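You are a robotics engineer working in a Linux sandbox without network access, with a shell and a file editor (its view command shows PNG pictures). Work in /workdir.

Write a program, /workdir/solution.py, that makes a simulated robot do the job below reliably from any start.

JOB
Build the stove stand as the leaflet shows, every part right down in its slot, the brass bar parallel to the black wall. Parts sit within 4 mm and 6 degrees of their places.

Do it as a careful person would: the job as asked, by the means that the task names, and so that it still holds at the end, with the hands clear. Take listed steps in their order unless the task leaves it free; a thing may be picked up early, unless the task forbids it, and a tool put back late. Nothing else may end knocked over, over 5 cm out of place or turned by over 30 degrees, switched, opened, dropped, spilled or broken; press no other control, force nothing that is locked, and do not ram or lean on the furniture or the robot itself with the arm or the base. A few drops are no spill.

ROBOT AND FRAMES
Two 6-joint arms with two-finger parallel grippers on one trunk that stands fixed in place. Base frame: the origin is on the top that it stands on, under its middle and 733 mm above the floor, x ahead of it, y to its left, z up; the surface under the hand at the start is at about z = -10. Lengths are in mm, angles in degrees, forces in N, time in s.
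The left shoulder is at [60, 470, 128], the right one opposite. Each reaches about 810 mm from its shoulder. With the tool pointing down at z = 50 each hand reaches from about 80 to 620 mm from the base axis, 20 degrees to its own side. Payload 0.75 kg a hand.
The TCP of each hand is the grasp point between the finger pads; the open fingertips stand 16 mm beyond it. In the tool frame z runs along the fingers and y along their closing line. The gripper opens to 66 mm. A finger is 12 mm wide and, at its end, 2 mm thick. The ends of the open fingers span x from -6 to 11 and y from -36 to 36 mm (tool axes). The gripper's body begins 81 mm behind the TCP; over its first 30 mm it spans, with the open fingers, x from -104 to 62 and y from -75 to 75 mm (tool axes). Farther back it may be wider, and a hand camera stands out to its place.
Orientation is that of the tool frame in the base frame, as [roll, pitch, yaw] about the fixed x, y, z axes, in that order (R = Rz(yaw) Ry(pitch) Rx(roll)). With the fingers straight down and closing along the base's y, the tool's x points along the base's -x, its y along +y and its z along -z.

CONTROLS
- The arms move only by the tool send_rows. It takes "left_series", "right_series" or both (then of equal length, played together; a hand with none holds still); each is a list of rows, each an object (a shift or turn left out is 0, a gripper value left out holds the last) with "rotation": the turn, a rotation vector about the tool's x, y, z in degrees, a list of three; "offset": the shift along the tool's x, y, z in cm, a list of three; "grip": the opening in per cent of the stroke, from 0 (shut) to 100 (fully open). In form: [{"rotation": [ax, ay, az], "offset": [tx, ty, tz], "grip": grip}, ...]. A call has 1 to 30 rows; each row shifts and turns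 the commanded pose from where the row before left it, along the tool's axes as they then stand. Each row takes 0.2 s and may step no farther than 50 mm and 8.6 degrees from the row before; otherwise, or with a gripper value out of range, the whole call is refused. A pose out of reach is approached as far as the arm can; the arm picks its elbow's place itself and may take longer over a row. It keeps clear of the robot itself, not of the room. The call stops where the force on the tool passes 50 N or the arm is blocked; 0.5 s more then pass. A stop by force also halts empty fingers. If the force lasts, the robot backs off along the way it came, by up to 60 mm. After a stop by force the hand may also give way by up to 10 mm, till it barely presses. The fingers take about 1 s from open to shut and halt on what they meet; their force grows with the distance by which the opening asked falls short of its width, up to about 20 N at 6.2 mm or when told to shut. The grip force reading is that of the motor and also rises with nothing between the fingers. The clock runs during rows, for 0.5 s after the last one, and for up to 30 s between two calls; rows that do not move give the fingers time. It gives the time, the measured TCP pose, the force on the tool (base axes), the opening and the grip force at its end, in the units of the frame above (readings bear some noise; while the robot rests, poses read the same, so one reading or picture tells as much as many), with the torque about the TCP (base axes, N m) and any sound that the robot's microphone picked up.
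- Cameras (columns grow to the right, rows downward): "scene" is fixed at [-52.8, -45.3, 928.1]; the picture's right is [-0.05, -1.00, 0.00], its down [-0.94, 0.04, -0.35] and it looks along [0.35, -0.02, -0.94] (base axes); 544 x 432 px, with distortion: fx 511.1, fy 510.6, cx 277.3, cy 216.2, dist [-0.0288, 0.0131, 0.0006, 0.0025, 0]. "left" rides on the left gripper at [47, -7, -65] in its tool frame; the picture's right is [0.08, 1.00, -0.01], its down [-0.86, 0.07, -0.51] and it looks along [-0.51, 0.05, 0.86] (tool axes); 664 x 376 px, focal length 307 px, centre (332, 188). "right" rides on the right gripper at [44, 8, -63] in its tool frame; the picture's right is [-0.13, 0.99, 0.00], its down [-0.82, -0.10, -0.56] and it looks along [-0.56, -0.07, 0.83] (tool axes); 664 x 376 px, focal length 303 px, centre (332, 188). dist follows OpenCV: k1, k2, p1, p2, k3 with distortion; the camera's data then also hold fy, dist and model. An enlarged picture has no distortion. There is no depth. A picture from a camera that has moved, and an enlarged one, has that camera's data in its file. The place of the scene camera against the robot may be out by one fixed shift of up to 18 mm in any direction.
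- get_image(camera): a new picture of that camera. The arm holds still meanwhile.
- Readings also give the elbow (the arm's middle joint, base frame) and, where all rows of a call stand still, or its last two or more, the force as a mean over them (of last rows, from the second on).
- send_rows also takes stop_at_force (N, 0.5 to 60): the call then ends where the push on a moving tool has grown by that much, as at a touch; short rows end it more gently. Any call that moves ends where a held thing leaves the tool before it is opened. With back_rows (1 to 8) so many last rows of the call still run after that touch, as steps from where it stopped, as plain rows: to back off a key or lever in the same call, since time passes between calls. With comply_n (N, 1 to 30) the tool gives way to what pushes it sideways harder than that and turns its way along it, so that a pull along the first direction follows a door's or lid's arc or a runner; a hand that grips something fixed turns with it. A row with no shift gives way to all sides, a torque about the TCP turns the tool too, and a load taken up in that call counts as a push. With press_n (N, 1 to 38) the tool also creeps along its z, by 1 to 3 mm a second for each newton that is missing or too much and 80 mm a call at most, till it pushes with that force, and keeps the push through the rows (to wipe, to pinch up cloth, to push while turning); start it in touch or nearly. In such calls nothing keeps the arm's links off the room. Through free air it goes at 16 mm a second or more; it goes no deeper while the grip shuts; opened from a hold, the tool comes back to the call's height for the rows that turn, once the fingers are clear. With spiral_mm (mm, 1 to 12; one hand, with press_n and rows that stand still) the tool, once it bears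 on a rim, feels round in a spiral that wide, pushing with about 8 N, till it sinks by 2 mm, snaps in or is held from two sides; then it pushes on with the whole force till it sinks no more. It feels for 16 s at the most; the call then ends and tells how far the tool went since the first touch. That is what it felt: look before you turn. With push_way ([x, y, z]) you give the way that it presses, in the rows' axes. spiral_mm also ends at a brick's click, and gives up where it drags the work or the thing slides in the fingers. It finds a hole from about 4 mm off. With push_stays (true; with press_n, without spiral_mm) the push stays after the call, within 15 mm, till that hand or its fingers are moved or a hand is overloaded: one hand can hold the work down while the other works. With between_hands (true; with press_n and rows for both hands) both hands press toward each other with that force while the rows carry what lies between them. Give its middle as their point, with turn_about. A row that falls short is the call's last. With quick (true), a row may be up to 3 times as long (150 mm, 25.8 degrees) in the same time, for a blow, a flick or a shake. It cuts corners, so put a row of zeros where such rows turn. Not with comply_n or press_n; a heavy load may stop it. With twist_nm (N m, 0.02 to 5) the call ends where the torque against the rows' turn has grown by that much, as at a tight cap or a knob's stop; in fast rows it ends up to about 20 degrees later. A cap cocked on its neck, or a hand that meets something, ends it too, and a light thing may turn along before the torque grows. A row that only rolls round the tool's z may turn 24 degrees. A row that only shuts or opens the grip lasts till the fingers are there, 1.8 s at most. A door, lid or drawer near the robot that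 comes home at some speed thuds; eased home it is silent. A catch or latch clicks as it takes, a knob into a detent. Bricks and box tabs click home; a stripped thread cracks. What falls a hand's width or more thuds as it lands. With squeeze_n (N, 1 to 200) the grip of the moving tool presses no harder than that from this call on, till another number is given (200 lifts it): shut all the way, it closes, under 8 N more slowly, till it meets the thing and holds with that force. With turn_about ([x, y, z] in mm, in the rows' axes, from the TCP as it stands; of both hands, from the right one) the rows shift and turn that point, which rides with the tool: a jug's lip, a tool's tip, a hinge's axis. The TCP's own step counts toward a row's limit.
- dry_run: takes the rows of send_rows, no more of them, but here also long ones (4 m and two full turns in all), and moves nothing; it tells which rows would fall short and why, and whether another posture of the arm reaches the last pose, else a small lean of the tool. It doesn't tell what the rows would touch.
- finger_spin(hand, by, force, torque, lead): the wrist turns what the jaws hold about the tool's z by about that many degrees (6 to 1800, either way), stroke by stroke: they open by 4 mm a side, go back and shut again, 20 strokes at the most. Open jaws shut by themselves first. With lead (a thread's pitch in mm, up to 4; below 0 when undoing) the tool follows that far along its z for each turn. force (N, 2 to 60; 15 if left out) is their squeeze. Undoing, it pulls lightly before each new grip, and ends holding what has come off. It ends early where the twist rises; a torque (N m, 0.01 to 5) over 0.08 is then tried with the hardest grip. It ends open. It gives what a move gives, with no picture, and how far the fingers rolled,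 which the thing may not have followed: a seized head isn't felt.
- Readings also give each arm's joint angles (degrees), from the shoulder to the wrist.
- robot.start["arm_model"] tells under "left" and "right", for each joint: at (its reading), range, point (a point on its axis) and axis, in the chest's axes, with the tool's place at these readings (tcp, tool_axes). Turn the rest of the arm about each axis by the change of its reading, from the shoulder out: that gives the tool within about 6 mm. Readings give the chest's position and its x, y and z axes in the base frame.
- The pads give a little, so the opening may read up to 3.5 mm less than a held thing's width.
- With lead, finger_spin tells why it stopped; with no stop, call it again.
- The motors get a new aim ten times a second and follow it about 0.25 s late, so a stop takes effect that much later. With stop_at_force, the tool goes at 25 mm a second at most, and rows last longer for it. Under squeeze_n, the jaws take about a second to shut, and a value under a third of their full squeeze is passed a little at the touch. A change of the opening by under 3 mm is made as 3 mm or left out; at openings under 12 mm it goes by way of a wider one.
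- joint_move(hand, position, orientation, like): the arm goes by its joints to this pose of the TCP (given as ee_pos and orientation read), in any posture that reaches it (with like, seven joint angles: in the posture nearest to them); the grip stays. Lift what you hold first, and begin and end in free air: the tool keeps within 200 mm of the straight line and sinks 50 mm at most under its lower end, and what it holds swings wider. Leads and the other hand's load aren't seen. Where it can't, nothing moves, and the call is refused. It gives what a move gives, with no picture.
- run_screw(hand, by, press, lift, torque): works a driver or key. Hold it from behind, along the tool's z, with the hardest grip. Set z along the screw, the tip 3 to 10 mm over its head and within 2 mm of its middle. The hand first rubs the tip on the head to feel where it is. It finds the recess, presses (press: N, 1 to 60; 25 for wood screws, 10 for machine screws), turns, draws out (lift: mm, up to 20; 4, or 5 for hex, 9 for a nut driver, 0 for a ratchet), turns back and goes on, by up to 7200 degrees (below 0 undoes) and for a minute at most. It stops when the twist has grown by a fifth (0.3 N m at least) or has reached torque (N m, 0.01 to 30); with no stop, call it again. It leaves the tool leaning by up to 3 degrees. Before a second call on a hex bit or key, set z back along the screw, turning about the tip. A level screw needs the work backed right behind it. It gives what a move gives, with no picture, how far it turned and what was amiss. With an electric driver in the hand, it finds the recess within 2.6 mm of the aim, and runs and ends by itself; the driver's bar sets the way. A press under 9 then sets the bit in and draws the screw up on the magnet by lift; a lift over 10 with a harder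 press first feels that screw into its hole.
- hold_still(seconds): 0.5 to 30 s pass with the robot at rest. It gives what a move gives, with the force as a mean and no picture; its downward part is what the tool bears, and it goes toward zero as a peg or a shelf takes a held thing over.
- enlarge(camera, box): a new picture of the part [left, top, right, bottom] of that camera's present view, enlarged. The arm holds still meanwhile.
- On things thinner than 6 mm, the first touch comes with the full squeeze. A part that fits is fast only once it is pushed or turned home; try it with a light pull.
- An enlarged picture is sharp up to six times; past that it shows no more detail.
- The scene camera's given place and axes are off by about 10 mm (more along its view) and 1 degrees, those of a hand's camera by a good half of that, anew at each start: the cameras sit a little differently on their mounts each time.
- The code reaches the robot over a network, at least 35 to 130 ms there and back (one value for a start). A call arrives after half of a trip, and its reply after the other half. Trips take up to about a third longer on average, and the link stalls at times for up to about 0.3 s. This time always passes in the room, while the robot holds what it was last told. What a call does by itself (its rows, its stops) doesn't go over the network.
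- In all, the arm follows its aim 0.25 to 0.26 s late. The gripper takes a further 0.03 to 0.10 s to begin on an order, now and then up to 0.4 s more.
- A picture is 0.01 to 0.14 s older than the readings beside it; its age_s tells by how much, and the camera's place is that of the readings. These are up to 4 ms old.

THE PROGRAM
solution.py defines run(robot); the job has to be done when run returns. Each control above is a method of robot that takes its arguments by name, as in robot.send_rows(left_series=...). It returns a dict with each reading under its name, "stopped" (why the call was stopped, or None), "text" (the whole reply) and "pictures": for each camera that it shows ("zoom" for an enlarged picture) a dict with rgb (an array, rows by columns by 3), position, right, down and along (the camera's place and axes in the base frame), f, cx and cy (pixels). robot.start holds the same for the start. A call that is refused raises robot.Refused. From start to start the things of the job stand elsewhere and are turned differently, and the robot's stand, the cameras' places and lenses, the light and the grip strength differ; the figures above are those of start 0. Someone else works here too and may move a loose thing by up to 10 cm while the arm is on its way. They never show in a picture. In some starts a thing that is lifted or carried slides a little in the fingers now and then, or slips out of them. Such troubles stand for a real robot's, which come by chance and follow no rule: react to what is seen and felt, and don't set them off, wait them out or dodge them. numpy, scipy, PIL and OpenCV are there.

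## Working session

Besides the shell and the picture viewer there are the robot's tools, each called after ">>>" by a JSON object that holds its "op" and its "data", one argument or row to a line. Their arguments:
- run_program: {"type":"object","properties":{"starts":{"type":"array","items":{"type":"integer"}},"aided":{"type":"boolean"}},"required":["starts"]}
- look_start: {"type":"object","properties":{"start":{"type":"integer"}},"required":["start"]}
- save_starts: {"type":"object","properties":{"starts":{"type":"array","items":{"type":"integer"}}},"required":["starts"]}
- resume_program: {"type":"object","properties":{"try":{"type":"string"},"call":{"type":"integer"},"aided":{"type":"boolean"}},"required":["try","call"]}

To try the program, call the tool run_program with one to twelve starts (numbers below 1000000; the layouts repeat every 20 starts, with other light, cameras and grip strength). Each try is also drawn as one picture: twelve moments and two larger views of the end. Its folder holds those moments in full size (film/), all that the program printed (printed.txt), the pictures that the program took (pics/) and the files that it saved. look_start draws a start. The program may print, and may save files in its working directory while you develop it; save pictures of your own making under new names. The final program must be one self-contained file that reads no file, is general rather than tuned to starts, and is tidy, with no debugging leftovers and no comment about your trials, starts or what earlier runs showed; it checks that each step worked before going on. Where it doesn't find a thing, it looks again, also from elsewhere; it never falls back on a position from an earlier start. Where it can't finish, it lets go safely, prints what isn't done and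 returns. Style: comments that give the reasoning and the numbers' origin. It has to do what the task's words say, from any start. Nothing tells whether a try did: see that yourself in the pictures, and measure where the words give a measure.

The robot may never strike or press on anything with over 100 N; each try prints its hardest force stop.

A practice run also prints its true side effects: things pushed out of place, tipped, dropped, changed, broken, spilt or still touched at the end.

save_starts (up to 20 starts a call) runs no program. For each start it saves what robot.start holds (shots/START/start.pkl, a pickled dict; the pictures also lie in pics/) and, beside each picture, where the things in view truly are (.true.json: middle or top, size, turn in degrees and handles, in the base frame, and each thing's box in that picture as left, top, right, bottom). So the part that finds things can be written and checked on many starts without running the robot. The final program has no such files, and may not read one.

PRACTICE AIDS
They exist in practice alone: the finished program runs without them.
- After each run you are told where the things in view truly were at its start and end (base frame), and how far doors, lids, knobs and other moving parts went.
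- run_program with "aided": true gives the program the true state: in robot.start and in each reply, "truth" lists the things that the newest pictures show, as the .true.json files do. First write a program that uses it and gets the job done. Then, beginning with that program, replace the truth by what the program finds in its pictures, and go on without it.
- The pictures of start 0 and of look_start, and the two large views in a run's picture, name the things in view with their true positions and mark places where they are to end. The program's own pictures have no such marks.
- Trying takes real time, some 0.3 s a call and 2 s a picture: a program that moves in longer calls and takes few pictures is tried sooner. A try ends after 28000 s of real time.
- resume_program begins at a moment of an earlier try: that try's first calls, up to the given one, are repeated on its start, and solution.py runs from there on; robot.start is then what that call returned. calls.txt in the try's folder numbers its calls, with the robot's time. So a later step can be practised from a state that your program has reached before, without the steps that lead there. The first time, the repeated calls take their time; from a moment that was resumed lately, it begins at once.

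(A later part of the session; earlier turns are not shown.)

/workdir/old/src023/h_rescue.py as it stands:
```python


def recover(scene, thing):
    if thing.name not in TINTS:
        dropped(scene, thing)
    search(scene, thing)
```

```bash
cd /workdir && ls && wc -l src/* && cat mk.sh && cat dev/h0.py && cat dev/x33.py && cat bars.sh sumr.sh
```

```text
__pycache__
bars.sh
data
dev
drops.sh
mk.sh
mont.py
old
pics
runs
shots
solution.py
src
start0
sumr.sh
tab.py
   342 src/a_geom.py
   188 src/b_vision.py
    82 src/bb_overhead.py
   279 src/c_arm.py
   207 src/d_scene.py
   277 src/e_survey.py
   304 src/f_handle.py
   106 src/g_drag.py
    87 src/h_rescue.py
   176 src/i_bar.py
   117 src/z_job.py
  2165 total
#!/bin/sh
# ./mk.sh [harness files...]
cd /workdir && cat src/*.py "$@" > solution.py && python3 -m py_compile solution.py && wc -l solution.py


# ---- dev harness
import pickle, time, os
np.set_printoptions(precision=2,suppress=True,linewidth=220)
NAMES={'cast foot':'foot','priming dish':'dish','purple burner':'burner','grooved post':'post','vented wall':'red wall','port wall':'black wall','brass cross bar':'brass bar','steel cross bar':'steel bar','post holder':'post holder','plate holder':'plate holder','leaflet':'leaflet'}
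def tpose(t): return shift(t['centre'][0],t['centre'][1],t['foot_top_z'][0])@turn(Z,t['yaw']*DEG)
CALLS=[0];TIME=[0]
def note(*a):
    with open('log.txt','a') as f: print(f'[{CALLS[0]}]',*[round(float(x),2) if isinstance(x,(float,np.floating)) else x for x in a],file=f)
def d6(T): return untwist(T)/spread(*[1]*6)
BEST={}
def show(tag,fit):
    note('   ',tag,d6(inv(fit.guess)@fit.pose),'sup',fit.support,fit.count)
    if BEST.get((CALLS[0],tag),-1)>fit.support: return
    BEST[CALLS[0],tag]=fit.support
    os.makedirs('ov',exist_ok=True)
    pl=fit.shape.at(fit.pose)
    for i,v in enumerate(fit.views):
        im=v.rgb.copy();ok=v.shows(pl.points,pl.solids+fit.cover)
        for u in v.project(pl.points[ok]).round().astype(int): im[u[1],u[0]]=(0,255,0)
        cv2.putText(im,f'{CALLS[0]} {tag} {fit.support:.2f}',(3,14),0,.5,(0,0,255),1)
        cv2.imwrite(f'ov/{CALLS[0]:04d}_{tag.replace(" ","_")}{i}.jpg',im[...,::-1],[cv2.IMWRITE_JPEG_QUALITY,90,cv2.IMWRITE_JPEG_SAMPLING_FACTOR,cv2.IMWRITE_JPEG_SAMPLING_FACTOR_444])
class Wrap:
    def __init__(s,r): s._r=r;s.start=r.start;s.Refused=r.Refused
    def __getattr__(s,n):
        def f(**k):
            CALLS[0]+=1;r=getattr(s._r,n)(**k);TIME[0]=r.get('t',TIME[0])
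            extra=[l for l in r['text'].split('\n') if any(w in l for w in('short','sound','heard','thud','click'))]
            if r.get('stopped') or extra: note('REPLY',r.get('t'),r.get('stopped'),extra)
            if r.get('truth'): TRUTH[:]=r['truth']
            return r
        return f
TRUTH=[]
def flat(sc):
    A={a:a.side for a in sc.arms}
    ref=lambda x:None if x is None else A[x] if x in A else sc.things.index(x)
    return dict(calls=CALLS[0],rd={k:v for k,v in sc.arms[0].readings.items() if k!='pictures'},arms=[{k:getattr(a,k) for k in('calibration','aim','lead','mount')} for a in sc.arms],
      things=[(t.name,t.scale,t.local,ref(t.site)) for t in sc.things],grips=[t.grip for t in sc.things],slots=[{ref(k):v for k,v in t.slots.items()} for t in sc.things],fx=[(f.points,f.directions,f.solids) for f in sc.fixtures[len(ROBOT_STANDS):]],scale=sc.scale,table=sc.table,
      lost=[ref(t) for t in sc.lost],built=[(ref(t),s) for t,s in sc.built.items()],steps=getattr(sc,'steps',None),truth=list(TRUTH))
def checkpoint(sc):
    note('CHECKPOINT',len(sc.built),TIME[0]);pickle.dump(flat(sc),open(f'ck{CALLS[0]}.pkl','wb'))
def unflat(w,d):
    sc=Scene(w);CALLS[0]=d['calls']
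    sc.arms[0].readings.update(d['rd'])
    for a,s in zip(sc.arms,d['arms']): a.__dict__.update(s)
    sc.things=[Thing(n,s,l) for n,s,l,_ in d['things']]
    for t,(*_,r) in zip(sc.things,d['things']): t.site=None if r is None else sc.things[r] if isinstance(r,int) else sc.arms[r=='right']
    for t,g in zip(sc.things,d.get('grips',[])): t.grip=g
    for t,g in zip(sc.things,d.get('slots',[])): t.slots={sc.things[k]:v for k,v in g.items()}
    sc.fixtures+=[Shape(*f) for f in d['fx']];sc.scale,sc.table=d['scale'],d['table'];sc.foot=sc.things[0]
    sc.lost=[sc.things[i] for i in d['lost']];sc.built={sc.things[i]:s for i,s in d['built']};sc.steps=d['steps']
    return sc
def restore(robot,path):
    w=Wrap(robot);w.start=dict(pickle.load(open(os.path.dirname(path)+'/start.pkl','rb')));pickle.dump(w.start,open('start.pkl','wb'))
    return unflat(w,pickle.load(open(path,'rb')))
def vflat(v): return dict(rgb=v.rgb,f=v.f,cx=v.centre[0]+.5,cy=v.centre[1]+.5),v.camera,v.fingers
class Quit(BaseException): pass
_run=run
def run(robot):
    pickle.dump(robot.start,open('start.pkl','wb'))
    with suppress(Quit): _run(Wrap(robot))


# deliberate test drops of bars (SHORT: without building the stand)
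RND=np.random.default_rng(int(time.time()*1e6)%2**31)
ARMED=[None]
_send=Arm.send
def send(self,rows):
    if ARMED[0] and ARMED[0][0] is self and 'offset' in rows[0]:
        n=ARMED[0][1]
        if n<len(rows):
            n=max(n,0);rows=[dict(r) for r in rows[:n+3]];rows[n]['grip']=9.;ARMED[0]=None
            r=dict(_send(self,rows));r['stopped']='test drop';note('TESTDROP',self.pose()[:3,3]);return r
        ARMED[0][1]-=len(rows)
    return _send(self,rows)
Arm.send=send
_rise=Scene.rise
WANT={'brass bar','steel bar'}
def rise(sc,arm):
    for p in sc.on(arm):
        if p.name in WANT: ARMED[0]=[arm,int(RND.integers(7,19))];WANT.remove(p.name)
    _rise(sc,arm)
Scene.rise=rise
_recover=recover
def recover(sc,t):
    checkpoint(sc);_recover(sc,t)
#!/bin/sh
for d in runs/$1_start$2*; do echo == $d; grep -E "TESTDROP|candidate .* bar|slot\?|TROUBLE|RAKE|raked|PINCH|pinched|HANDOVER|took|CARRIED|contrast [0-9]" $d/log.txt | grep -v "test drop" | awk '/candidate|contrast/{n++;last=$0;next} n{print n" x "last;n=0} /TROUBLE/{t=$0;sub(/^[^ ]* /,"",t);if(t==u)next;u=t} 1' | cut -c1-100 | head -${3:-28}; done
#!/bin/sh
# ./sumr.sh 021
for d in runs/$1_start*; do echo "== $d $(tail -1 $d/printed.txt) | entries $(grep -c 'ENTRY' $d/log.txt) fails $(grep 'ENTRY' $d/log.txt | grep False | awk '{printf "%s%s ",$3,$1}')"; grep -E "TROUBLE|REPLY|DRAG|DROPPED" $d/log.txt | cut -c1-170; done
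```

```bash
cd /workdir && cat src/h_rescue.py src/i_bar.py
```

```text
# ---------------------------------------------------------------- when something goes wrong

def free_spots(scene, part):
    """Places on the bare table (foot's frame), those first that both arms reach best."""
    obstacles = scene.obstacles(part)
    spots = [shift(x, y, scene.table) for x in range(170, 451, 40) for y in range(-400, 401, 40)]
    spots.sort(key=lambda spot: max(norm(spot[:3, 3] - arm.shoulder) for arm in scene.arms))
    return (inv(scene.foot.pose()) @ spot for spot in spots
            if distance(part.shape.at(spot), obstacles) >= 30)


def set_aside(scene, part):
    """Stands a part on the table: to let go of it, to right it, or to pass it to the other hand."""
    plans = (make_plan(scene, [part], spot, turns(12)) for spot in free_spots(scene, part))
    plan = min(islice(filter(None, plans), 5), key=lambda plan: plan.cost, default=None)
    if not plan:
        raise Trouble(f"no hand gets at the {part.name}")
    arm, spot = plan.arm, scene.foot.pose() @ plan.seat
    note("ASIDE", part.name, spot[:3, 3])
    pick(scene, plan)
    scene.travel(arm, arm.within_reach(shift(z=45) @ spot @ inv(part.local), 1))
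    measure_held(scene, arm, part, [scene.look(arm, [part], 30)])
    for _ in range(2):      # the second approach makes up for the first one's error
        arm.reach(shift(z=12) @ spot @ inv(part.local))
    lower(arm, shift(z=-1) @ spot @ inv(part.local), 13)
    note("stood", d6(inv(spot) @ part.pose()), arm.force())
    release(scene, arm, part)
    part.put(shift(*(part.pose() - spot)[:2, 3]) @ spot)


def recover(scene, thing):
    """Finds a lost thing again. A part may have slipped into its seat or back into its holder."""
    def way(site):
        return norm((site.pose() @ thing.slots[site] - thing.pose())[:2, 3])

    sites = [site for site in sorted(thing.slots, key=way) if thing.flat or way(site) < 60]
    for headings, site in product([(0, 45, -45)] + [(20, 80, -70)] * thing.flat, sites):
        site.put(shift(*site.pose()[:2, 3], scene.table) @ turn(Z, yaw_of(site.pose())))
        views = look_round(scene, site, headings, 120 if thing.kind == "bar" else 50)
        # Given more play, a plate's outline would also fit the edges of its empty slot.
        sigma, home = PLAY[thing.kind] * (2, .5, .5, .5, .5, 1), site.pose() @ thing.slots[site]
        fits = [scene.fit(thing, sigma, views, shift(z=z) @ home)
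                for z in range(0, int(thing.entry()), 4)]
        if thing.kind == "bar":
            fits += fallen_bars(scene, thing, site, views)
        fit = max(fits, key=lambda fit: fit.merit)
        note("slot?", [round(float(fit.merit), 2) for fit in fits], d6(inv(home) @ fit.pose))
        if fit.merit > FOUND:
            thing.put(fit.pose, site if fit.pose[2, 2] > np.cos(15 * DEG) else None)
            scene.lost.remove(thing)
            return
    if thing.flat:
        raise Trouble(f"the {thing.name} is nowhere that it could be picked up from")
    search(scene, thing)


def step_back(scene):
    """Gets both hands into free air after a step that failed."""
    for arm in scene.arms:
        with suppress(Trouble):
            for part in scene.on(arm):
                arm.open_to(0)
                if not holds(arm, part):
                    scene.lose(part)
                    arm.open_to(part.width() + 13)
                    arm.lift(42)        # it may still stand between the fingers
            if not scene.on(arm):
                arm.open_to(max(arm.gap() + 8, 15))
            scene.rise(arm)
            if not scene.on(arm):
                arm.open_to(STROKE)


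def persist(scene, step, *arguments):
    """Repeats a step till it works. Whatever has gone missing is searched for first."""
    for remaining in reversed(range(6)):
        try:
            while scene.lost:
                recover(scene, scene.lost[-1])
            return step(scene, *arguments)
        except Trouble as trouble:
            note("TROUBLE", trouble)
            step_back(scene)
            if not remaining:
                raise trouble


# ---------------------------------------------------------------- a bar that has fallen

# Here a grip is the tool's pose in the bar's bed, and way is by how much the bar is to be slid.
Touch = namedtuple("Touch", "cost arm grip way")


def contrast(bar, T, view, cover):
    """By what share the colour of a bar's face at T differs from that beyond its least clear side."""
    ring = rectangle(BAR_HALF + 5, BAR_HEIGHT / 2 + 6, 0)
    colours = []
    for ends in [(-60 * X, 60 * X), *zip(ring, ring[1:])]:
        points = apply(T, (np.linspace(*ends, 21)[:, (0, 2, 1)] + BAR_HEIGHT / 2 * Z) * bar.scale)
        shown = view.shows(points, () if colours else cover)
        if shown.sum() < 7:
            return 0
        colours.append(np.median(view.sample(view.project(points)[None])[0, shown], axis=0) + 10)
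    return abs(np.log(colours[1:] / colours[0])).max(axis=1).min()


def fallen_bars(scene, bar, site, views):
    """Fits of a bar that lies on the table, on a holder, on the stand, or half on them.

    Any two parallel lines pass for its long edges, so its face has to stand out all round as well.
    """
    cover = [planes for shape in scene.obstacles(bare=True) for planes in shape.solids]
    overhead, middle = Overhead(views, site.middle()[:2], (260, 260), cover), bar.height / 2 * Z
    for level in (0, 11, 22, FOOT_TOP + WALL_HEIGHT):
        rest = shift(z=scene.table + level * bar.scale) @ bar.lying()
        places = overhead.find(bar.shape, [R @ rest for R in turns(60)], count=4)
        for (_, guess), roll in product(places, np.radians([0, 35, 145, 180, 215, 325])):
            guess = pose(abs(np.sin(roll)) * middle) @ guess @ about(middle, turn(X, roll))
            fit = Fit(bar.shape, guess, spread(6, 3, 4, 6, 3, 5), views, cover)
            axis = apply(fit.pose, middle + np.outer(range(-50, 51, 10), X))
            if (min(axis[:, 2].min() - scene.table, clearance(axis, cover)) > -4
                    and max(contrast(bar, fit.pose, view, cover) for view in views) > 0.12):
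                note("candidate", bar.name, fit.merit, apply(fit.pose, middle), np.arcsin(fit.pose[2, ::2][:2]) / DEG, fit.support, fit.count, fit.pose[:3, 2], np.round([contrast(bar, fit.pose, view, cover) for view in views], 2))
                show(bar.name + " fallen", fit)
                yield fit


def bed(bar):
    """The frame on a fallen bar's middle with x along it, y level and z upward."""
    along = bar.pose()[:3, 0]
    across = unit(np.cross(Z, along))
    return pose(bar.middle(), np.c_[along, across, np.cross(along, across)])


def best_touch(scene, bar, tips, gap, ways):
    """The easiest of some poses of the fingertips that has room with the bar shifted any way."""
    hand, obstacles = gripper_shape(gap), scene.obstacles(bar)
    grips = [tip @ R @ DOWN @ pose(-FINGERTIP) for tip, R in product(tips, turns(2))]
    beds = [pose(way + 5 * Z) @ bed(bar) for way in ways]
    return min((Touch(max(effort(scene, arm, T @ grip, 52, hand, obstacles) for T in beds)
                      + norm(grip[:2, 3]) / 40, arm, grip, ways[-1])
                for arm, grip in product(scene.arms, grips)), key=lambda touch: touch.cost)


def best_pinch(scene, bar, spare, way=np.zeros(3)):
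    tips = [shift(x * bar.scale) for x in (15, -15, 36, -36)]
    return best_touch(scene, bar, tips, bar.height + spare, [way])


def touch_down(scene, bar, touch, gap):
    """Brings the fingertips down till they bear on a fallen bar, or on what it lies on."""
    arm = touch.arm
    arm.open_to(gap)
    scene.travel(arm, shift(z=60) @ bed(bar) @ touch.grip)
    # The looks from afar have told its height and lean; this one tells which edge has the teeth.
    views, flip = [scene.look(arm, [bar], 20)], about(bar.height / 2 * Z, turn(X, np.pi))
    fit = max((Fit(bar.shape, T, spread(4, 2, 4, 2, 1.5, 1), views)
               for T in (bar.pose(), bar.pose() @ flip)), key=lambda fit: fit.merit)
    show("near", fit)
    if fit.support < 0.45:
        raise scene.lose(bar)
    bar.put(fit.pose)
    goal = bed(bar) @ touch.grip
    arm.reach(shift(z=25) @ goal)
    arm.align(shift(z=25) @ goal, FINGERTIP, lambda: norm((arm.pose() - goal)[:2, 3]) / 2)
    before = arm.force()[2]
    for _ in range(12):     # the arm presses with up to 3 N per mm
        if arm.force()[2] < before + 7:
            arm.nudge(-np.clip((arm.pose() - goal)[2, 3], 2.5, 8) * Z)
    note("touch", d6(inv(goal) @ arm.pose()), arm.force())


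def rake(scene, bar):
    """Slides a bar under two fingertips to where the hand has room to take it."""
    obstacles = scene.obstacles(bar)
    margin = min(3, distance(bar.placed(), obstacles)) - 2
    tips = [turn(X, lean * DEG) @ turn(Z, 90 * DEG) for lean in (0, 15, -15, 30, -30)]
    for length, R in product(range(20, 161, 20), turns(16)):
        ways = [k * (bed(bar) @ R)[:3, 0] * (1, 1, 0) for k in range(0, length + 1, 10)]
        if (all(distance(bar.placed().at(pose(way)), obstacles) > margin for way in ways)
                and best_pinch(scene, bar, 30, ways[-1]).cost < np.inf):
            touch = best_touch(scene, bar, tips, 40, ways[::2])
            if touch.cost < np.inf:
                break
    else:
        raise Trouble(f"no hand gets at the {bar.name}")
    note("RAKE", touch.arm.side, touch.way, touch.cost)
    touch_down(scene, bar, touch, 40)
    bar.put(pose(touch.way) @ bar.pose())
    scene.lose(bar)
    touch.arm.nudge(touch.way)
    note("raked", d6(inv(bed(bar) @ touch.grip) @ touch.arm.pose()), touch.arm.force())
    touch.arm.lift(60)
    touch.arm.open_to(STROKE)
    search(scene, bar)


def pinch(scene, bar):
    """Takes a bar that lies on its face from edge to edge."""
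    for _ in range(4):
        touch = best_pinch(scene, bar, 12)
        if touch.cost < np.inf:
            break
        rake(scene, bar)
    else:
        raise Trouble(f"the {bar.name} doesn't come out into the open")
    arm = touch.arm
    note("PINCH", arm.side, touch.grip[:3, 3], touch.cost)
    touch_down(scene, bar, touch, bar.height + 12)
    arm.open_to(0)
    note("pinched", arm.gap(), bar.height, arm.force())
    if not abs(arm.gap() - bar.height) < 3.5:
        raise scene.lose(bar)
    # The pads have made it lie square.
    square = shift(z=bar.height / 2) @ turn(X, -np.sign(bar.pose()[2, 1]) * 90 * DEG)
    bar.grip = square @ touch.grip
    bar.put(bed(bar) @ inv(square), arm)
    scene.rise(arm)


def hand_over(scene, bar, seat):
    """Passes a bar that is held by its edges to the other hand, which takes it by its faces."""
    giver, taker = bar.site, scene.other(bar.site)
    hand, obstacles, options = gripper_shape(22), scene.obstacles(), []
    grips = [(cost + min(effort(scene, taker, scene.foot.pose() @ seat @ R @ grip, 42, hand, obstacles)
                         for R in bar.turns), shift(z=-4) @ grip) for cost, grip in bar.grips()]
    for spot in islice(free_spots(scene, bar), 0, 20, 3):
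        # With the bar rolled half way up, each hand comes down to it at 45 degrees from its side.
        T = pose((scene.foot.pose() @ spot)[:3, 3] + 170 * Z) @ turn(X, giver.outward * 45 * DEG)
        offer = min((T @ R @ inv(bar.local) for R in bar.turns), key=lambda tool: tool[2, 2])
        around = obstacles + [hand.grown(8).at(offer)]
        options += [(cost + effort(scene, giver, offer, 30, hand, obstacles)
                     + effort(scene, taker, T @ R @ grip, 50, hand, around), offer, T @ R, grip)
                    for (cost, grip), R in product(grips, bar.turns) if cost < np.inf]
    cost, offer, meeting, grip = min(options, key=lambda option: option[0], default=[np.inf] * 4)
    if cost == np.inf:
        raise Trouble(f"the {taker.side} hand can't take over the {bar.name}")
    note("HANDOVER", cost, meeting[:3, 3], d6(grip @ inv(DOWN)))
    for arm, T in [(taker, meeting @ shift(z=90) @ grip), (giver, offer)] * 2:
        if norm((arm.pose() - T)[:3, 3]) > 30:      # one may have had to make way for the other
            scene.travel(arm, T)
    fit = scene.fit(bar, spread(4, 4, 4, 1.5, 1.5, 4), [scene.look(taker, [bar], 25)],
                    min((bar.pose() @ R for R in bar.turns), key=lambda T: angle_between(T, meeting)))
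    if fit.support < FOUND or norm((fit.pose @ grip - taker.pose())[:3, 3]) > 130:
        raise Trouble(f"the {bar.name} doesn't show in the fingers")
    taker.open_to(22)
    taker.swing(fit.pose @ shift(z=60) @ grip)
    for height in (35, 18, 18, 0, 0):
        taker.nudge((fit.pose @ shift(z=height) @ grip - taker.pose())[:3, 3])
        note("take", d6(inv(fit.pose @ grip) @ taker.pose()))
    taker.open_to(0)
    note("took", taker.gap(), giver.gap())
    if 0.25 < taker.gap() < 5:
        bar.put(fit.pose, taker)
        bar.grip = grip
    free = scene.other(bar.site)
    free.open_to(bar.height + 25)
    free.nudge(-70 * free.pose()[:3, 2], 60)
    free.open_to(STROKE)
    if free is taker:
        raise Trouble(f"the {taker.side} hand missed the {bar.name}")
```

```bash
cd /workdir && cat src/z_job.py
```

```text
# ---------------------------------------------------------------- the job

def leaflet_steps(scene):
    """The leaflet's steps, as a part's name and its seat in the foot's frame.

    Among like parts the far seats come first, so that no hand has to reach over a finished one.
    The black wall goes on the side that faces the robot, and the brass bar runs parallel to it.
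    """
    s, foot, sides = scene.scale, scene.foot.pose(), turns(4)

    def far_first(seats, arm):
        return sorted(seats, key=lambda seat: -norm((foot @ seat)[:3, 3] - arm.shoulder))

    posts = [R @ shift(SOCKET_OFFSET * s, SOCKET_OFFSET * s, SOCKET_FLOOR * s) for R in sides]
    front, *rest = sorted(sides, key=lambda R: (foot @ R)[0, 1])
    wall = shift(0, SOCKET_OFFSET * s, FOOT_TOP * s)
    bar = front @ shift(z=(FOOT_TOP + WALL_HEIGHT - NOTCH_DEPTH) * s)
    seats = [shift(z=RECESS_FLOOR * s), shift(z=(RECESS_FLOOR + DISH_FLOOR) * s),
             *far_first(posts, scene.arms[0]), *far_first([R @ wall for R in rest], scene.arms[1]),
             front @ wall, bar, bar @ sides[1]]
    return list(zip(ORDER, seats))


def survey(scene):
    for arm in scene.arms:
        arm.reset_aim()
        arm.open_to(STROKE)
    persist(scene, calibrate)
    views = persist(scene, overview, ROUNDS[0])

    def find(name):
        thing = Thing(name, scene.scale, scene.foot.pose())
        scene.things.append(thing)
        scene.lost.append(thing)
        with suppress(Trouble):     # it stays lost then, and the next step searches on
            search(scene, thing, views)
        return thing

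    holders = [find("plate holder"), find("post holder")]
    find_leaflet(scene, views)
    for holder in holders:
        persist(scene, stock, holder)
    find("burner")
    find("dish")


def settle_foot(scene):
    """The foot is moved for good once the dish and the burner are no longer in its way."""
    (name, seat), *later = leaflet_steps(scene)[len(scene.built):]
    if name == "post":
        bring_foot_in_reach(scene, [(name, seat), *later])
    elif not make_plan(scene, scene.supply(name), seat):
        bring_foot_in_reach(scene, [(name, seat)])
    scene.steps = leaflet_steps(scene)


def add_part(scene, name, seat):
    part = scene.supply(name)[0]
    if part.kind == "bar" and not part.site:
        pinch(scene, part)
    if part.pinched():
        hand_over(scene, part, seat)
    if part.site in scene.arms or not seated(scene, part, seat, part.pose()):
        plan = make_plan(scene, scene.supply(name), seat)
        if not part.flat and (not plan or part.lies()):
            set_aside(scene, part)
            plan = make_plan(scene, [part], seat)
        if not plan:
            raise Trouble(f"no arm can bring the {name} to its place")
        part = plan.part
        pick(scene, plan)
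        place(scene, plan)
        if not seated(scene, part, seat, part.pose()):
            raise Trouble(f"the {name} isn't right down in its place")
    part.put(part.pose(), scene.foot)
    scene.built[part] = seat


def inspect(scene):
    """Looks the whole stand over, as a later step may have disturbed an earlier part."""
    views, faults = look_round(scene, scene.foot), []
    for part, seat in scene.built.items():
        fit = scene.fit(part, PLAY[part.kind] / 2, views)
        if fit.count > 50 and not (fit.support > 0.4 and seated(scene, part, seat, fit.pose)):
            faults.append(part.name)
    return faults


def build(scene):
    while len(scene.built) < len(ORDER):
        checkpoint(scene)
        if len(scene.built) <= ORDER.index("post"):     # the sockets are still free to pull by
            persist(scene, settle_foot)
        persist(scene, add_part, *scene.steps[len(scene.built)])
    faults = persist(scene, inspect)
    if faults:
        raise Trouble("no longer in place: " + ", ".join(faults))


def run(robot):
    scene = Scene(robot)
    try:
        survey(scene)
        build(scene)
        print("The stand is built.")
    except Trouble as trouble:
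        print(f"Not done: {trouble}.")
        print("Parts still to be fitted:", ", ".join(ORDER[len(scene.built):]) or "none")
    for arm in scene.arms:
        with suppress(Trouble):
            for part in scene.on(arm):
                set_aside(scene, part)
    for arm in scene.arms:
        with suppress(Trouble):
            scene.park(arm)
```

```bash
cd /workdir && cat src/c_arm.py src/d_scene.py
```

```text
# ---------------------------------------------------------------- the arms

# Friction and sag about cancel on the way down. Going up they add, and leave the joints this far
# behind, as the readings show. The run-up to a pose is longer than that lag in each joint.
RISING = np.array([0, -1.0, -0.85, 0, 0.45, 0]) * DEG
LEAD = np.array([-0.15, -0.2, -0.3, -0.2, -0.1, -0.15]) * DEG
RUN_UP = np.array([1.5, -2.8, -2.2, 3, 2.2, 3]) * DEG


class Trouble(Exception):
    """A step didn't work."""


class Arm:
    """One arm with its camera.

    Joint angles are counted alike for both arms: swing, the upper arm's lean from upright, the
    elbow's bend, and the wrist's roll, bend and roll. A "true" pose is one with the calibration
    of the joints applied; the motors' readings and aims are without it.
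    """

    def __init__(self, robot, side, readings):
        self.robot, self.side, self.readings = robot, side, readings
        model = robot.start["arm_model"][side]
        shoulder, elbow, wrist = np.array(model["point"])[[1, 3, 5]]
        self.shoulder = shoulder + robot.start["chest position"]
        self.links = norm([elbow - shoulder, wrist - elbow, model["tcp"] - wrist], axis=1)
        self.outward = np.sign(self.shoulder[1])
        self.calibration = np.zeros(10)     # six joint offsets and the sag of joints 2 to 5
        self.aim = self.read()              # the commanded pose, which the robot doesn't report
        self.lead = LEAD.copy()             # by how much each joint's aim must exceed its goal
        picture = robot.start["pictures"][side]
        axes = Rotation.from_matrix(np.c_[picture["right"], picture["down"], picture["along"]])
        self.mount = inv(self.read()) @ pose(picture["position"], axes.as_matrix())
        self.lens = View(picture, np.eye(4), [])

    # ---- kinematics

    def forward(self, q):
        upper, fore, hand = self.links
        out = upper * np.sin(q[1]) + fore * np.sin(q[1] + q[2])
        up = upper * np.cos(q[1]) + fore * np.cos(q[1] + q[2])
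        return (pose(self.shoulder) @ turn(Z, q[0]) @ shift(out, 0, up) @ turn(Y, q[1] + q[2])
                @ turn(Z, q[3]) @ turn(Y, q[4]) @ turn(Z, q[5]) @ shift(z=hand))

    def wrist(self, T):
        """The way from the shoulder to the wrist."""
        return T[:3, 3] - self.links[2] * T[:3, 2] - self.shoulder

    def inverse(self, T):
        upper, fore, _ = self.links
        x, y, z = self.wrist(T)
        cosine = (x * x + y * y + z * z - upper ** 2 - fore ** 2) / (2 * upper * fore)
        bend = np.arccos(np.clip(cosine, -1, 1))
        lean = (np.arctan2(np.hypot(x, y), z)
                - np.arctan2(fore * np.sin(bend), upper + fore * np.cos(bend)))
        swing = np.arctan2(y, x)
        R = turn(Y, -lean - bend) @ turn(Z, -swing) @ T
        return np.array([swing, lean, bend, np.arctan2(R[1, 2], R[0, 2]),
                         np.arccos(np.clip(R[2, 2], -1, 1)), np.arctan2(R[2, 1], -R[2, 0])])

    @staticmethod
    def joint_error(q, calibration):
        """True minus read joint angles: an offset, and a sag that grows with the weight's lever."""
        fore = q[1] + q[2]
        hand = np.cos(fore) * np.cos(q[3]) * np.sin(q[4]) + np.sin(fore) * np.cos(q[4])
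        levers = [0, (np.sin(q[1]) + np.sin(fore)) / 2, np.sin(fore) + 0.3 * hand,
                  -np.sin(fore) * np.sin(q[3]) * np.sin(q[4]), hand, 0]
        return calibration[:6] + np.r_[0, calibration[6:], 0] * levers

    def corrected(self, q):
        """Where the tool truly is at some joint readings."""
        return self.forward(q + self.joint_error(q, self.calibration))

    def motors(self, T):
        """The joint readings at which the tool truly is at T."""
        q = self.inverse(T)
        rough = q - self.joint_error(q, self.calibration)
        return q - self.joint_error(rough, self.calibration)

    def strain(self, T):
        """How close a true pose comes to the arm's limits: 0 is easy, over 1 is out of reach."""
        if norm(self.wrist(T)) > self.links[:2].sum() - 6:
            return 1 + norm(self.wrist(T)) - self.links[:2].sum() + 6
        _, lean, bend, roll, nod, spin = self.motors(T) / DEG
        # Each joint's angle, where it gets uncomfortable, and its limit less a few degrees.
        ranges = [(lean, 68, 78), (bend, 45, 16), (bend, 135, 152), (nod, 35, 15), (nod, 112, 122),
                  (abs(roll), 70, 110), (abs(spin), 160, 170)]
        return max(0, *((angle - easy) / (limit - easy) for angle, easy, limit in ranges))

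    def within_reach(self, T, strain=0.85):
        """T, leant outward as far as it takes for the wrist to get there."""
        axis = unit(np.cross(T[:3, 3] - self.shoulder, Z))
        leant = [about(T[:3, 3], turn(axis, angle * DEG)) @ T for angle in range(0, 61, 4)]
        return min(leant, key=lambda U: max(self.strain(U), strain))

    def bearing(self, point):
        return np.arctan2(*(point - self.shoulder)[1::-1])

    def viewpoint(self, target, distance, lean=0, heading=0, spin=0):
        """The tool's pose at which the camera sees a target just clear of the fingertips.

        The tool leans outward, is turned about the vertical and spun about itself (degrees).
        """
        T = (turn(Z, self.bearing(target) + heading * DEG) @ turn(Y, -lean * DEG)
             @ turn(Z, spin * DEG) @ DOWN)
        ray = unit(FINGERTIP + 12 * X - self.mount[:3, 3])
        return pose(target - apply(T, self.mount[:3, 3] + distance * ray)) @ T

    def folded(self, swing=0, lean=10, radius=260):
        """A pose high up and near the shoulder, swung inward by some degrees."""
        return (pose(self.shoulder) @ turn(Z, -self.outward * swing * DEG) @ shift(radius, 0, 180)
                @ turn(Y, -lean * DEG) @ DOWN)

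    # ---- readings

    def read(self):
        axes = Rotation.from_euler("xyz", self.readings[self.side + "_orientation"], degrees=True)
        return pose(self.readings[self.side + "_ee_pos"], axes.as_matrix())

    def joints(self):
        return self.inverse(self.read())

    def pose(self):
        return self.corrected(self.joints())

    def gap(self):
        return self.readings[self.side + "_finger_gap"]

    def force(self):
        return np.array(self.readings[self.side + "_contact_force"])

    def would_see(self, T, points, cover=()):
        """The share of some points that the camera would show with the open hand at T."""
        view = self.lens.moved(T @ self.mount, finger_shape(STROKE, 3).at(inv(self.mount)).solids)
        return view.shows(points, cover).mean()

    def look(self, points=None, margin=0.0):
        """A picture of all that the camera sees, or enlarged on some points (base frame)."""
        camera = self.pose() @ self.mount
        size = self.lens.size
        middle, share = size / 2, 1.0
        if points is not None:
            local = apply(inv(camera), points)
            pixels = self.lens.project(np.vstack([local - margin * (X + Y),
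                                                  local + margin * (X + Y)]))
            low, high = np.clip([pixels.min(axis=0), pixels.max(axis=0)], 0, size)
            share = max(1 / 6, *((high - low) / size))      # no sharper beyond six times
            middle = np.clip((low + high) / 2, size * share / 2, size * (1 - share / 2))
        box = np.r_[middle - size * share / 2, middle + size * share / 2].round().astype(int)
        reply = self.robot.enlarge(camera=self.side, box=box.tolist())
        fingers = finger_shape(self.gap(), margin=0.6).at(inv(self.mount))
        return View(reply["pictures"]["zoom"], camera, fingers.solids)

    # ---- motion

    def send(self, rows):
        try:
            reply = self.robot.send_rows(**{self.side + "_series": rows})
        except self.robot.Refused as refusal:
            raise Trouble(f"a move was refused ({refusal})") from refusal
        self.readings.update(reply)
        return reply

    def rows(self, aims):
        steps = [untwist(inv(a) @ b) for a, b in zip([self.aim] + aims, aims)]
        return [{"offset": (s[:3] / 10).tolist(), "rotation": (s[3:] / DEG).tolist()}
                for s in steps]

    def reset_aim(self):
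        """Rows are relative to the commanded pose; only this control sets it outright."""
        keys = {"position": "_ee_pos", "orientation": "_orientation", "like": "_joint angles"}
        self.aim = self.read()
        with suppress(self.robot.Refused):
            self.readings.update(self.robot.joint_move(
                hand=self.side, **{k: self.readings[self.side + v] for k, v in keys.items()}))

    def follow(self, aims):
        """Sends one row per aim, and one at rest for the motors to catch up."""
        aims = aims + aims[-1:]
        for first in range(0, len(aims), 30):
            batch = aims[first:first + 30]
            reply = self.send(self.rows(batch))
            self.aim = batch[-1]
            if reply["stopped"] or "short by" in reply["text"]:
                self.reset_aim()
                if reply["stopped"]:
                    raise Trouble(reply["stopped"].split(";")[0])
                break

    @staticmethod
    def line(A, B, speed):
        """Aims along the straight way from A to B at a speed in mm/s; a row lasts 0.2 s."""
        way = untwist(inv(A) @ B)
        count = int(np.ceil(max(norm(way[:3]) / (0.2 * speed), norm(way[3:]) / (5 * DEG), 0.1)))
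        return [blend(A, B, (i + 1) / count) for i in range(count)]

    def nudge(self, way, speed=35):
        """Shifts the aim. Straight down, this keeps the joints' friction as approach() left it."""
        end = self.forward(self.motors(pose(way) @ self.corrected(self.inverse(self.aim))))
        self.follow(self.line(self.aim, end, speed))

    def lift(self, height):
        """Goes straight up from where the tool is."""
        ends = [self.forward(self.motors(T) + RISING)
                for T in (self.pose(), self.within_reach(shift(z=height) @ self.pose(), 1))]
        self.follow(self.line(self.aim, ends[0], 80) + self.line(*ends, 50))

    def approach(self, end, run_up):
        """Comes down to some joint aims in free air, each joint from the same side as ever.

        Friction then leaves the joints equally short each time, and the lead makes up for it.
        """
        aims = [self.forward(end + share * run_up) for share in (1, 0.7, 0.4, 0.17, 0)]
        self.follow(self.line(self.aim, aims[0], 130) + aims)

    def reach(self, T):
        self.approach(self.motors(T) + self.lead, RUN_UP)
        self.lead = np.clip(self.lead + 0.4 * (self.motors(T) - self.joints()), -DEG, DEG)

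    def align(self, T, point, misfit):
        """Repeats the approach until misfit(), in which 1 stands for the play, is small enough.

        The first joint scatters most, so once it is near it is left stuck. The wrist then steers
        the point (tool frame) sideways and turns it about the vertical.
        """
        def error(U):
            return np.r_[(apply(U, point) - apply(T, point))[:2], untwist(U @ inv(T))[5]]

        goal = self.motors(T)
        for _ in range(2):
            if abs(self.joints() - goal)[0] > 0.3 * DEG:
                self.reach(T)
        slopes = np.array([(error(self.corrected(goal + 1e-4 * e)) - error(self.corrected(goal)))
                           / 1e-4 for e in np.eye(6)]).T
        end = np.r_[self.joints()[0], (goal + self.lead)[1:]]
        expected = slopes[:, 0] * (end - goal)[0]
        for attempt in range(10):
            if misfit() < 0.75 + 0.07 * attempt and abs((self.pose() - T)[2, 3]) < 4:
                break
            end[3:] -= np.clip(np.linalg.solve(slopes[:, 3:], expected), -DEG, DEG)
            self.approach(end, RUN_UP * (0, 1, 1, 1, 1, 1))
            note("  align", error(self.pose()) * (1, 1, 1 / DEG), (self.pose() - T)[2, 3], misfit())
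            expected = error(self.pose()) * max(0.35, 0.7 - 0.15 * attempt)

    def drag(self, path):
        """Pulls along true poses, and tells whether the load came along.

        The soft joints are aimed ahead by as much as they give way. The first one stalls when it is
        8 degrees behind its aim, and a foot that slides freely takes 8 to 25 N.
        """
        lead, gain = self.lead, np.array([0.5, 0, 0, 0.8, 0.8, 0.8])
        for T in path + path[-1:]:
            ahead = np.clip(self.motors(T) + lead - self.joints(), -7 * DEG, 7 * DEG)
            self.follow(self.line(self.aim, self.forward(self.joints() + ahead), 50))
            lead = lead + gain * (self.motors(T) - self.joints())
            note("drag", d6(inv(T) @ self.pose()), lead / DEG, self.force())
            if norm(self.force()) > 30 or norm((self.pose() - T)[:3, 3]) > 25:
                return False
        return True

    def swing(self, *poses):
        """Moves through true poses joint by joint, which keeps to the joints' ranges."""
        knots = np.array([self.inverse(self.aim)] + [self.motors(T) + RISING for T in poses])
        fine = np.vstack([knots[:1]] + [np.linspace(a, b, 13)[1:]
                                        for a, b in zip(knots, knots[1:])])
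        tools = [self.forward(q) for q in fine]
        steps = np.array([untwist(inv(a) @ b) for a, b in zip(tools, tools[1:])])
        # Eased in and out, the fastest row is 1.57 times the mean of 24 mm or 5 degrees.
        cost = np.maximum(norm(steps[:, :3], axis=1) / 24, norm(steps[:, 3:], axis=1) / (5 * DEG))
        done = np.r_[0, np.cumsum(cost + 1e-9)]
        shares = (1 - np.cos(np.linspace(0, np.pi, int(done[-1]) + 4)[1:])) / 2
        path = np.array([np.interp(shares * done[-1], done, joint) for joint in fine.T]).T
        self.follow([self.forward(q) for q in path])

    def open_to(self, gap):
        self.send([{"grip": float(np.clip(100 * gap / STROKE, 0, 100))}, {}])


# ---------------------------------------------------------------- the workplace

class Thing:
    """A thing on the table, or one that rides on a site: the foot, a holder or a hand."""

    def __init__(self, name, scale, local, site=None):
        self.name, self.scale, self.local, self.site = name, scale, local, site
        self.grip = None        # the tool's pose in the thing's frame, as it was last taken
        self.slots = {}         # its place on each site that it came from or was brought to
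        self.kind = name.split()[-1]
        self.shape = SHAPES[name].scaled(scale)
        self.height = self.shape.points[:, 2].max()
        self.round = self.kind in ("dish", "burner")
        self.flat = self.kind in ("wall", "bar")
        # The turns after which the thing is as before. A post's two ends are alike, too.
        self.turns = turns(12 if self.round else 4 if self.kind in ("foot", "post") else 2)
        flip = about(self.height / 2 * Z, turn(X, np.pi))
        self.flips = [flip @ R for R in self.turns if self.kind == "post"]

    def pose(self):
        return self.site.pose() @ self.local if self.site else self.local

    def put(self, T, site=None):
        self.site, self.local = site, inv(site.pose()) @ T if site else T

    def placed(self):
        return self.shape.at(self.pose())

    def middle(self):
        return apply(self.pose(), self.height / 2 * Z)

    def lies(self):
        return bool(abs(self.pose()[2, 2]) < 0.7)

    def lying(self):
        """Its pose when it has fallen over, with its middle over the origin."""
        return shift(z=self.width() / 2) @ turn(X, 90 * DEG) @ shift(z=-self.height / 2)

    def entry(self):
        return ENTRY[self.kind] * self.scale

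    def width(self):
        """Between the fingers."""
        half = {"post": POST_HALF, "burner": BURNER_RADIUS, "dish": 0.5}.get(self.kind, PLATE_HALF)
        return self.height if self.pinched() else 2 * half * self.scale

    def pinched(self):
        """Whether it is held from edge to edge."""
        return isinstance(self.site, Arm) and abs(self.grip[2, 1]) > 0.5

    def grips(self):
        """The tool's poses in the part's frame, with a cost. It may pitch between the pads."""
        s = self.scale
        # Where the fingertips go: along, across, and how far below the top. The dish can be as
        # wide as the gripper opens, so it is taken by its rim. A bar is taken beside its lap.
        spots = {"dish": [(0, j * (DISH_RADIUS - 0.5) * s, 8 * s) for j in (-1, 1)],
                 "burner": [(0, 0, 19 * s)], "wall": [(0, 0, 30), (-18, 0, 20), (18, 0, 20)],
                 "post": [(0, 0, 30)] + [(0, 0, 18), (0, 0, 42)] * self.lies(),
                 "bar": [(i * 18, 0, 10.5 * s) for i in (-1, 1)]}[self.kind]
        # To stand a part up, the hand leans one way to take it and the other way to put it down.
        pitches, beyond = (range(50, 80, 7), 3) if self.lies() else (range(0, 49, 8), 0)
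        for (x, y, depth), size in product(spots, pitches):
            for pitch in {size, -size}:
                grip = (shift(x, y, self.height - depth) @ turn(Y, pitch * DEG) @ DOWN
                        @ pose(beyond * Z - FINGERTIP))
                yield (max(0, abs(pitch - 3) - pitches[0]) / 25) ** 2 + (depth != spots[0][2]), grip


class Scene:
    """What is known of the arms and the things, and how to move and look among them."""

    def __init__(self, robot):
        readings = dict(robot.start)
        self.arms = [Arm(robot, side, readings) for side in ("left", "right")]
        self.things, self.fixtures = [], list(ROBOT_STANDS)
        self.lost = []          # things whose pose is only where they were last
        self.steps = []         # the name and the seat of each part, in the leaflet's order
        self.built = {}         # the seat of each part that is done
        self.foot, self.scale, self.table = None, 1.0, -5.0

    def other(self, arm):
        return self.arms[arm is self.arms[0]]

    def nearest_arm(self, point):
        """The arm that is nearest to a point, unless it has its hand full."""
        return min(self.arms, key=lambda arm: (len(self.on(arm)), norm(point - arm.shoulder)))

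    def on(self, site):
        return [thing for thing in self.things if thing.site is site]

    def supply(self, name):
        """The parts of a name to choose from. One that has left its holder has to come next."""
        parts = [thing for thing in self.things if thing.name == name and thing not in self.built]
        return [part for part in parts if part.site in (None, self.foot, *self.arms)] or parts

    def lose(self, thing):
        """Notes that a thing has to be searched for, and gives the reason to stop the step."""
        thing.put(thing.pose())
        if thing not in self.lost:
            self.lost.append(thing)
        return Trouble(f"the {thing.name} isn't where it should be")

    # ---- keeping clear

    def hand(self, arm):
        """The gripper with what it holds, in the tool frame."""
        return sum((part.shape.at(part.local) for part in self.on(arm)), gripper_shape(arm.gap()))

    def limb(self, arm, T):
        """The hand and the forearm at a pose of the tool."""
        swing, lean, bend, *_ = arm.inverse(T)
        elbow = (pose(arm.shoulder) @ turn(Z, swing) @ turn(Y, lean) @ shift(z=arm.links[0])
                 @ turn(Y, bend))
        return self.hand(arm).at(T) + FOREARM.at(elbow)

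    def obstacles(self, *without, bare=False):
        """The things' shapes and, unless bare, the fixtures' generous ones."""
        gone = {*without, *self.lost, *self.arms}
        things = [thing.placed() for thing in self.things if not {thing, thing.site} & gone]
        return things if bare else self.fixtures + things

    def room(self, shape, obstacles):
        """How far a shape stays from the table and from the obstacles, up to 30 mm."""
        return min(shape.points[:, 2].min() - self.table, distance(shape, obstacles))

    def route(self, arm, goal):
        """The lowest way through free air to a pose, and whether the other arm is in that way."""
        start, hand, obstacles = arm.pose(), self.hand(arm), self.obstacles()
        # The arm strays by up to 22 mm; only at its ends may the way be tighter than that.
        enough = min(22, *(self.room(hand.at(T), obstacles) - 2 for T in (start, goal)))
        options = []
        for height in (0, 150, 200, 250, 300):
            route = [arm.within_reach(shift(z=height - T[2, 3]) @ T)
                     for T in (start, goal) if T[2, 3] < height] + [goal]
            knots = [arm.inverse(T) for T in [start] + route]
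            way = [arm.forward(q) for a, b in zip(knots, knots[1:])
                   for q in np.linspace(a, b, 2 + int(abs(b - a) @ JOINT_LEVERS / 25))]
            rooms = [self.room(hand.at(T), obstacles) for T in way]
            options.append((min(*rooms, enough), height, route, way))
            if min(rooms) >= enough and min(rooms[3:-3], default=22) >= 22:
                break
        room, height, route, way = max(options)
        partner = self.limb(self.other(arm), self.other(arm).pose())
        gaps = [distance(self.limb(arm, T), [partner]) for T in way[::2] + way[-1:]]
        note("route", arm.side, height, room, min(gaps))
        return route, min(gaps) < min(25, gaps[0] - 2)

    def travel(self, arm, goal):
        route, blocked = self.route(arm, goal)
        if blocked:
            partner = self.other(arm)
            partner.swing(*self.route(partner, partner.folded())[0])
        arm.swing(*route)
        if norm((arm.pose() - goal)[:3, 3]) > 45:
            raise Trouble(f"the {arm.side} arm didn't get through")

    def park(self, arm):
        if norm((arm.pose() - arm.folded())[:3, 3]) > 45:
            self.travel(arm, arm.folded())

    def rise(self, arm):
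        """Goes straight up till the hand, with what it holds, is clear of everything."""
        for _ in range(4):
            if self.room(self.hand(arm).at(arm.pose()), self.obstacles()) < 10:
                arm.lift(42)

    # ---- looking

    def look(self, arm, things=(), margin=12):
        points = np.vstack([thing.placed().points for thing in things]) if things else None
        view = arm.look(points, margin)
        partner = self.other(arm)
        view.fingers += gripper_shape(partner.gap()).at(inv(view.camera) @ partner.pose()).solids
        return view

    def face(self, arm, point, heading=0):
        """Takes a hand to where its camera looks down on the table around a point."""
        point = np.r_[point[:2], self.table]
        hand, obstacles, around = self.hand(arm), self.obstacles(), point + circle(125, 50, 24)

        def cost(T):
            return (3 * max(arm.strain(T), 0.85) - self.room(hand.at(T), obstacles) / 30
                    - min(arm.would_see(T, around), 0.9))

        choices = [arm.within_reach(arm.viewpoint(point, far, lean, heading + aside))
                   for aside, far, lean in product((0, 35, -35), (310, 380), (10, 25, -5, -20))]
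        self.travel(arm, min(choices, key=cost))

    def doubt(self, thing, aside, yaw):
        """The spread of a loose thing's pose. One that has fallen onto another may lean."""
        axes = abs(thing.pose()[:3, :3].T)
        leans = thing.lies() and thing.middle()[2] > self.table + thing.width() / 2 + 7
        height, tilt = (6, 9) if leans else (3, 0.6)
        return spread(*axes @ (aside, aside, height),
                      *axes @ (tilt, tilt, yaw) * (1, 1, 0.01 if thing.round else 1))

    def fit(self, thing, sigma, views, guess=None, without=None):
        """Fits a thing together with the parts that sit in it."""
        riders = [part for part in self.on(thing) if part is not without]
        shape = sum((part.shape.at(part.local).thinned(3) for part in riders), thing.shape)
        cover = [planes for other in self.things if other not in [thing, *riders, *self.lost]
                 for planes in other.placed().solids]
        fit = Fit(shape, thing.pose() if guess is None else guess, sigma, views, cover)
        show(thing.name, fit)
        return fit
```

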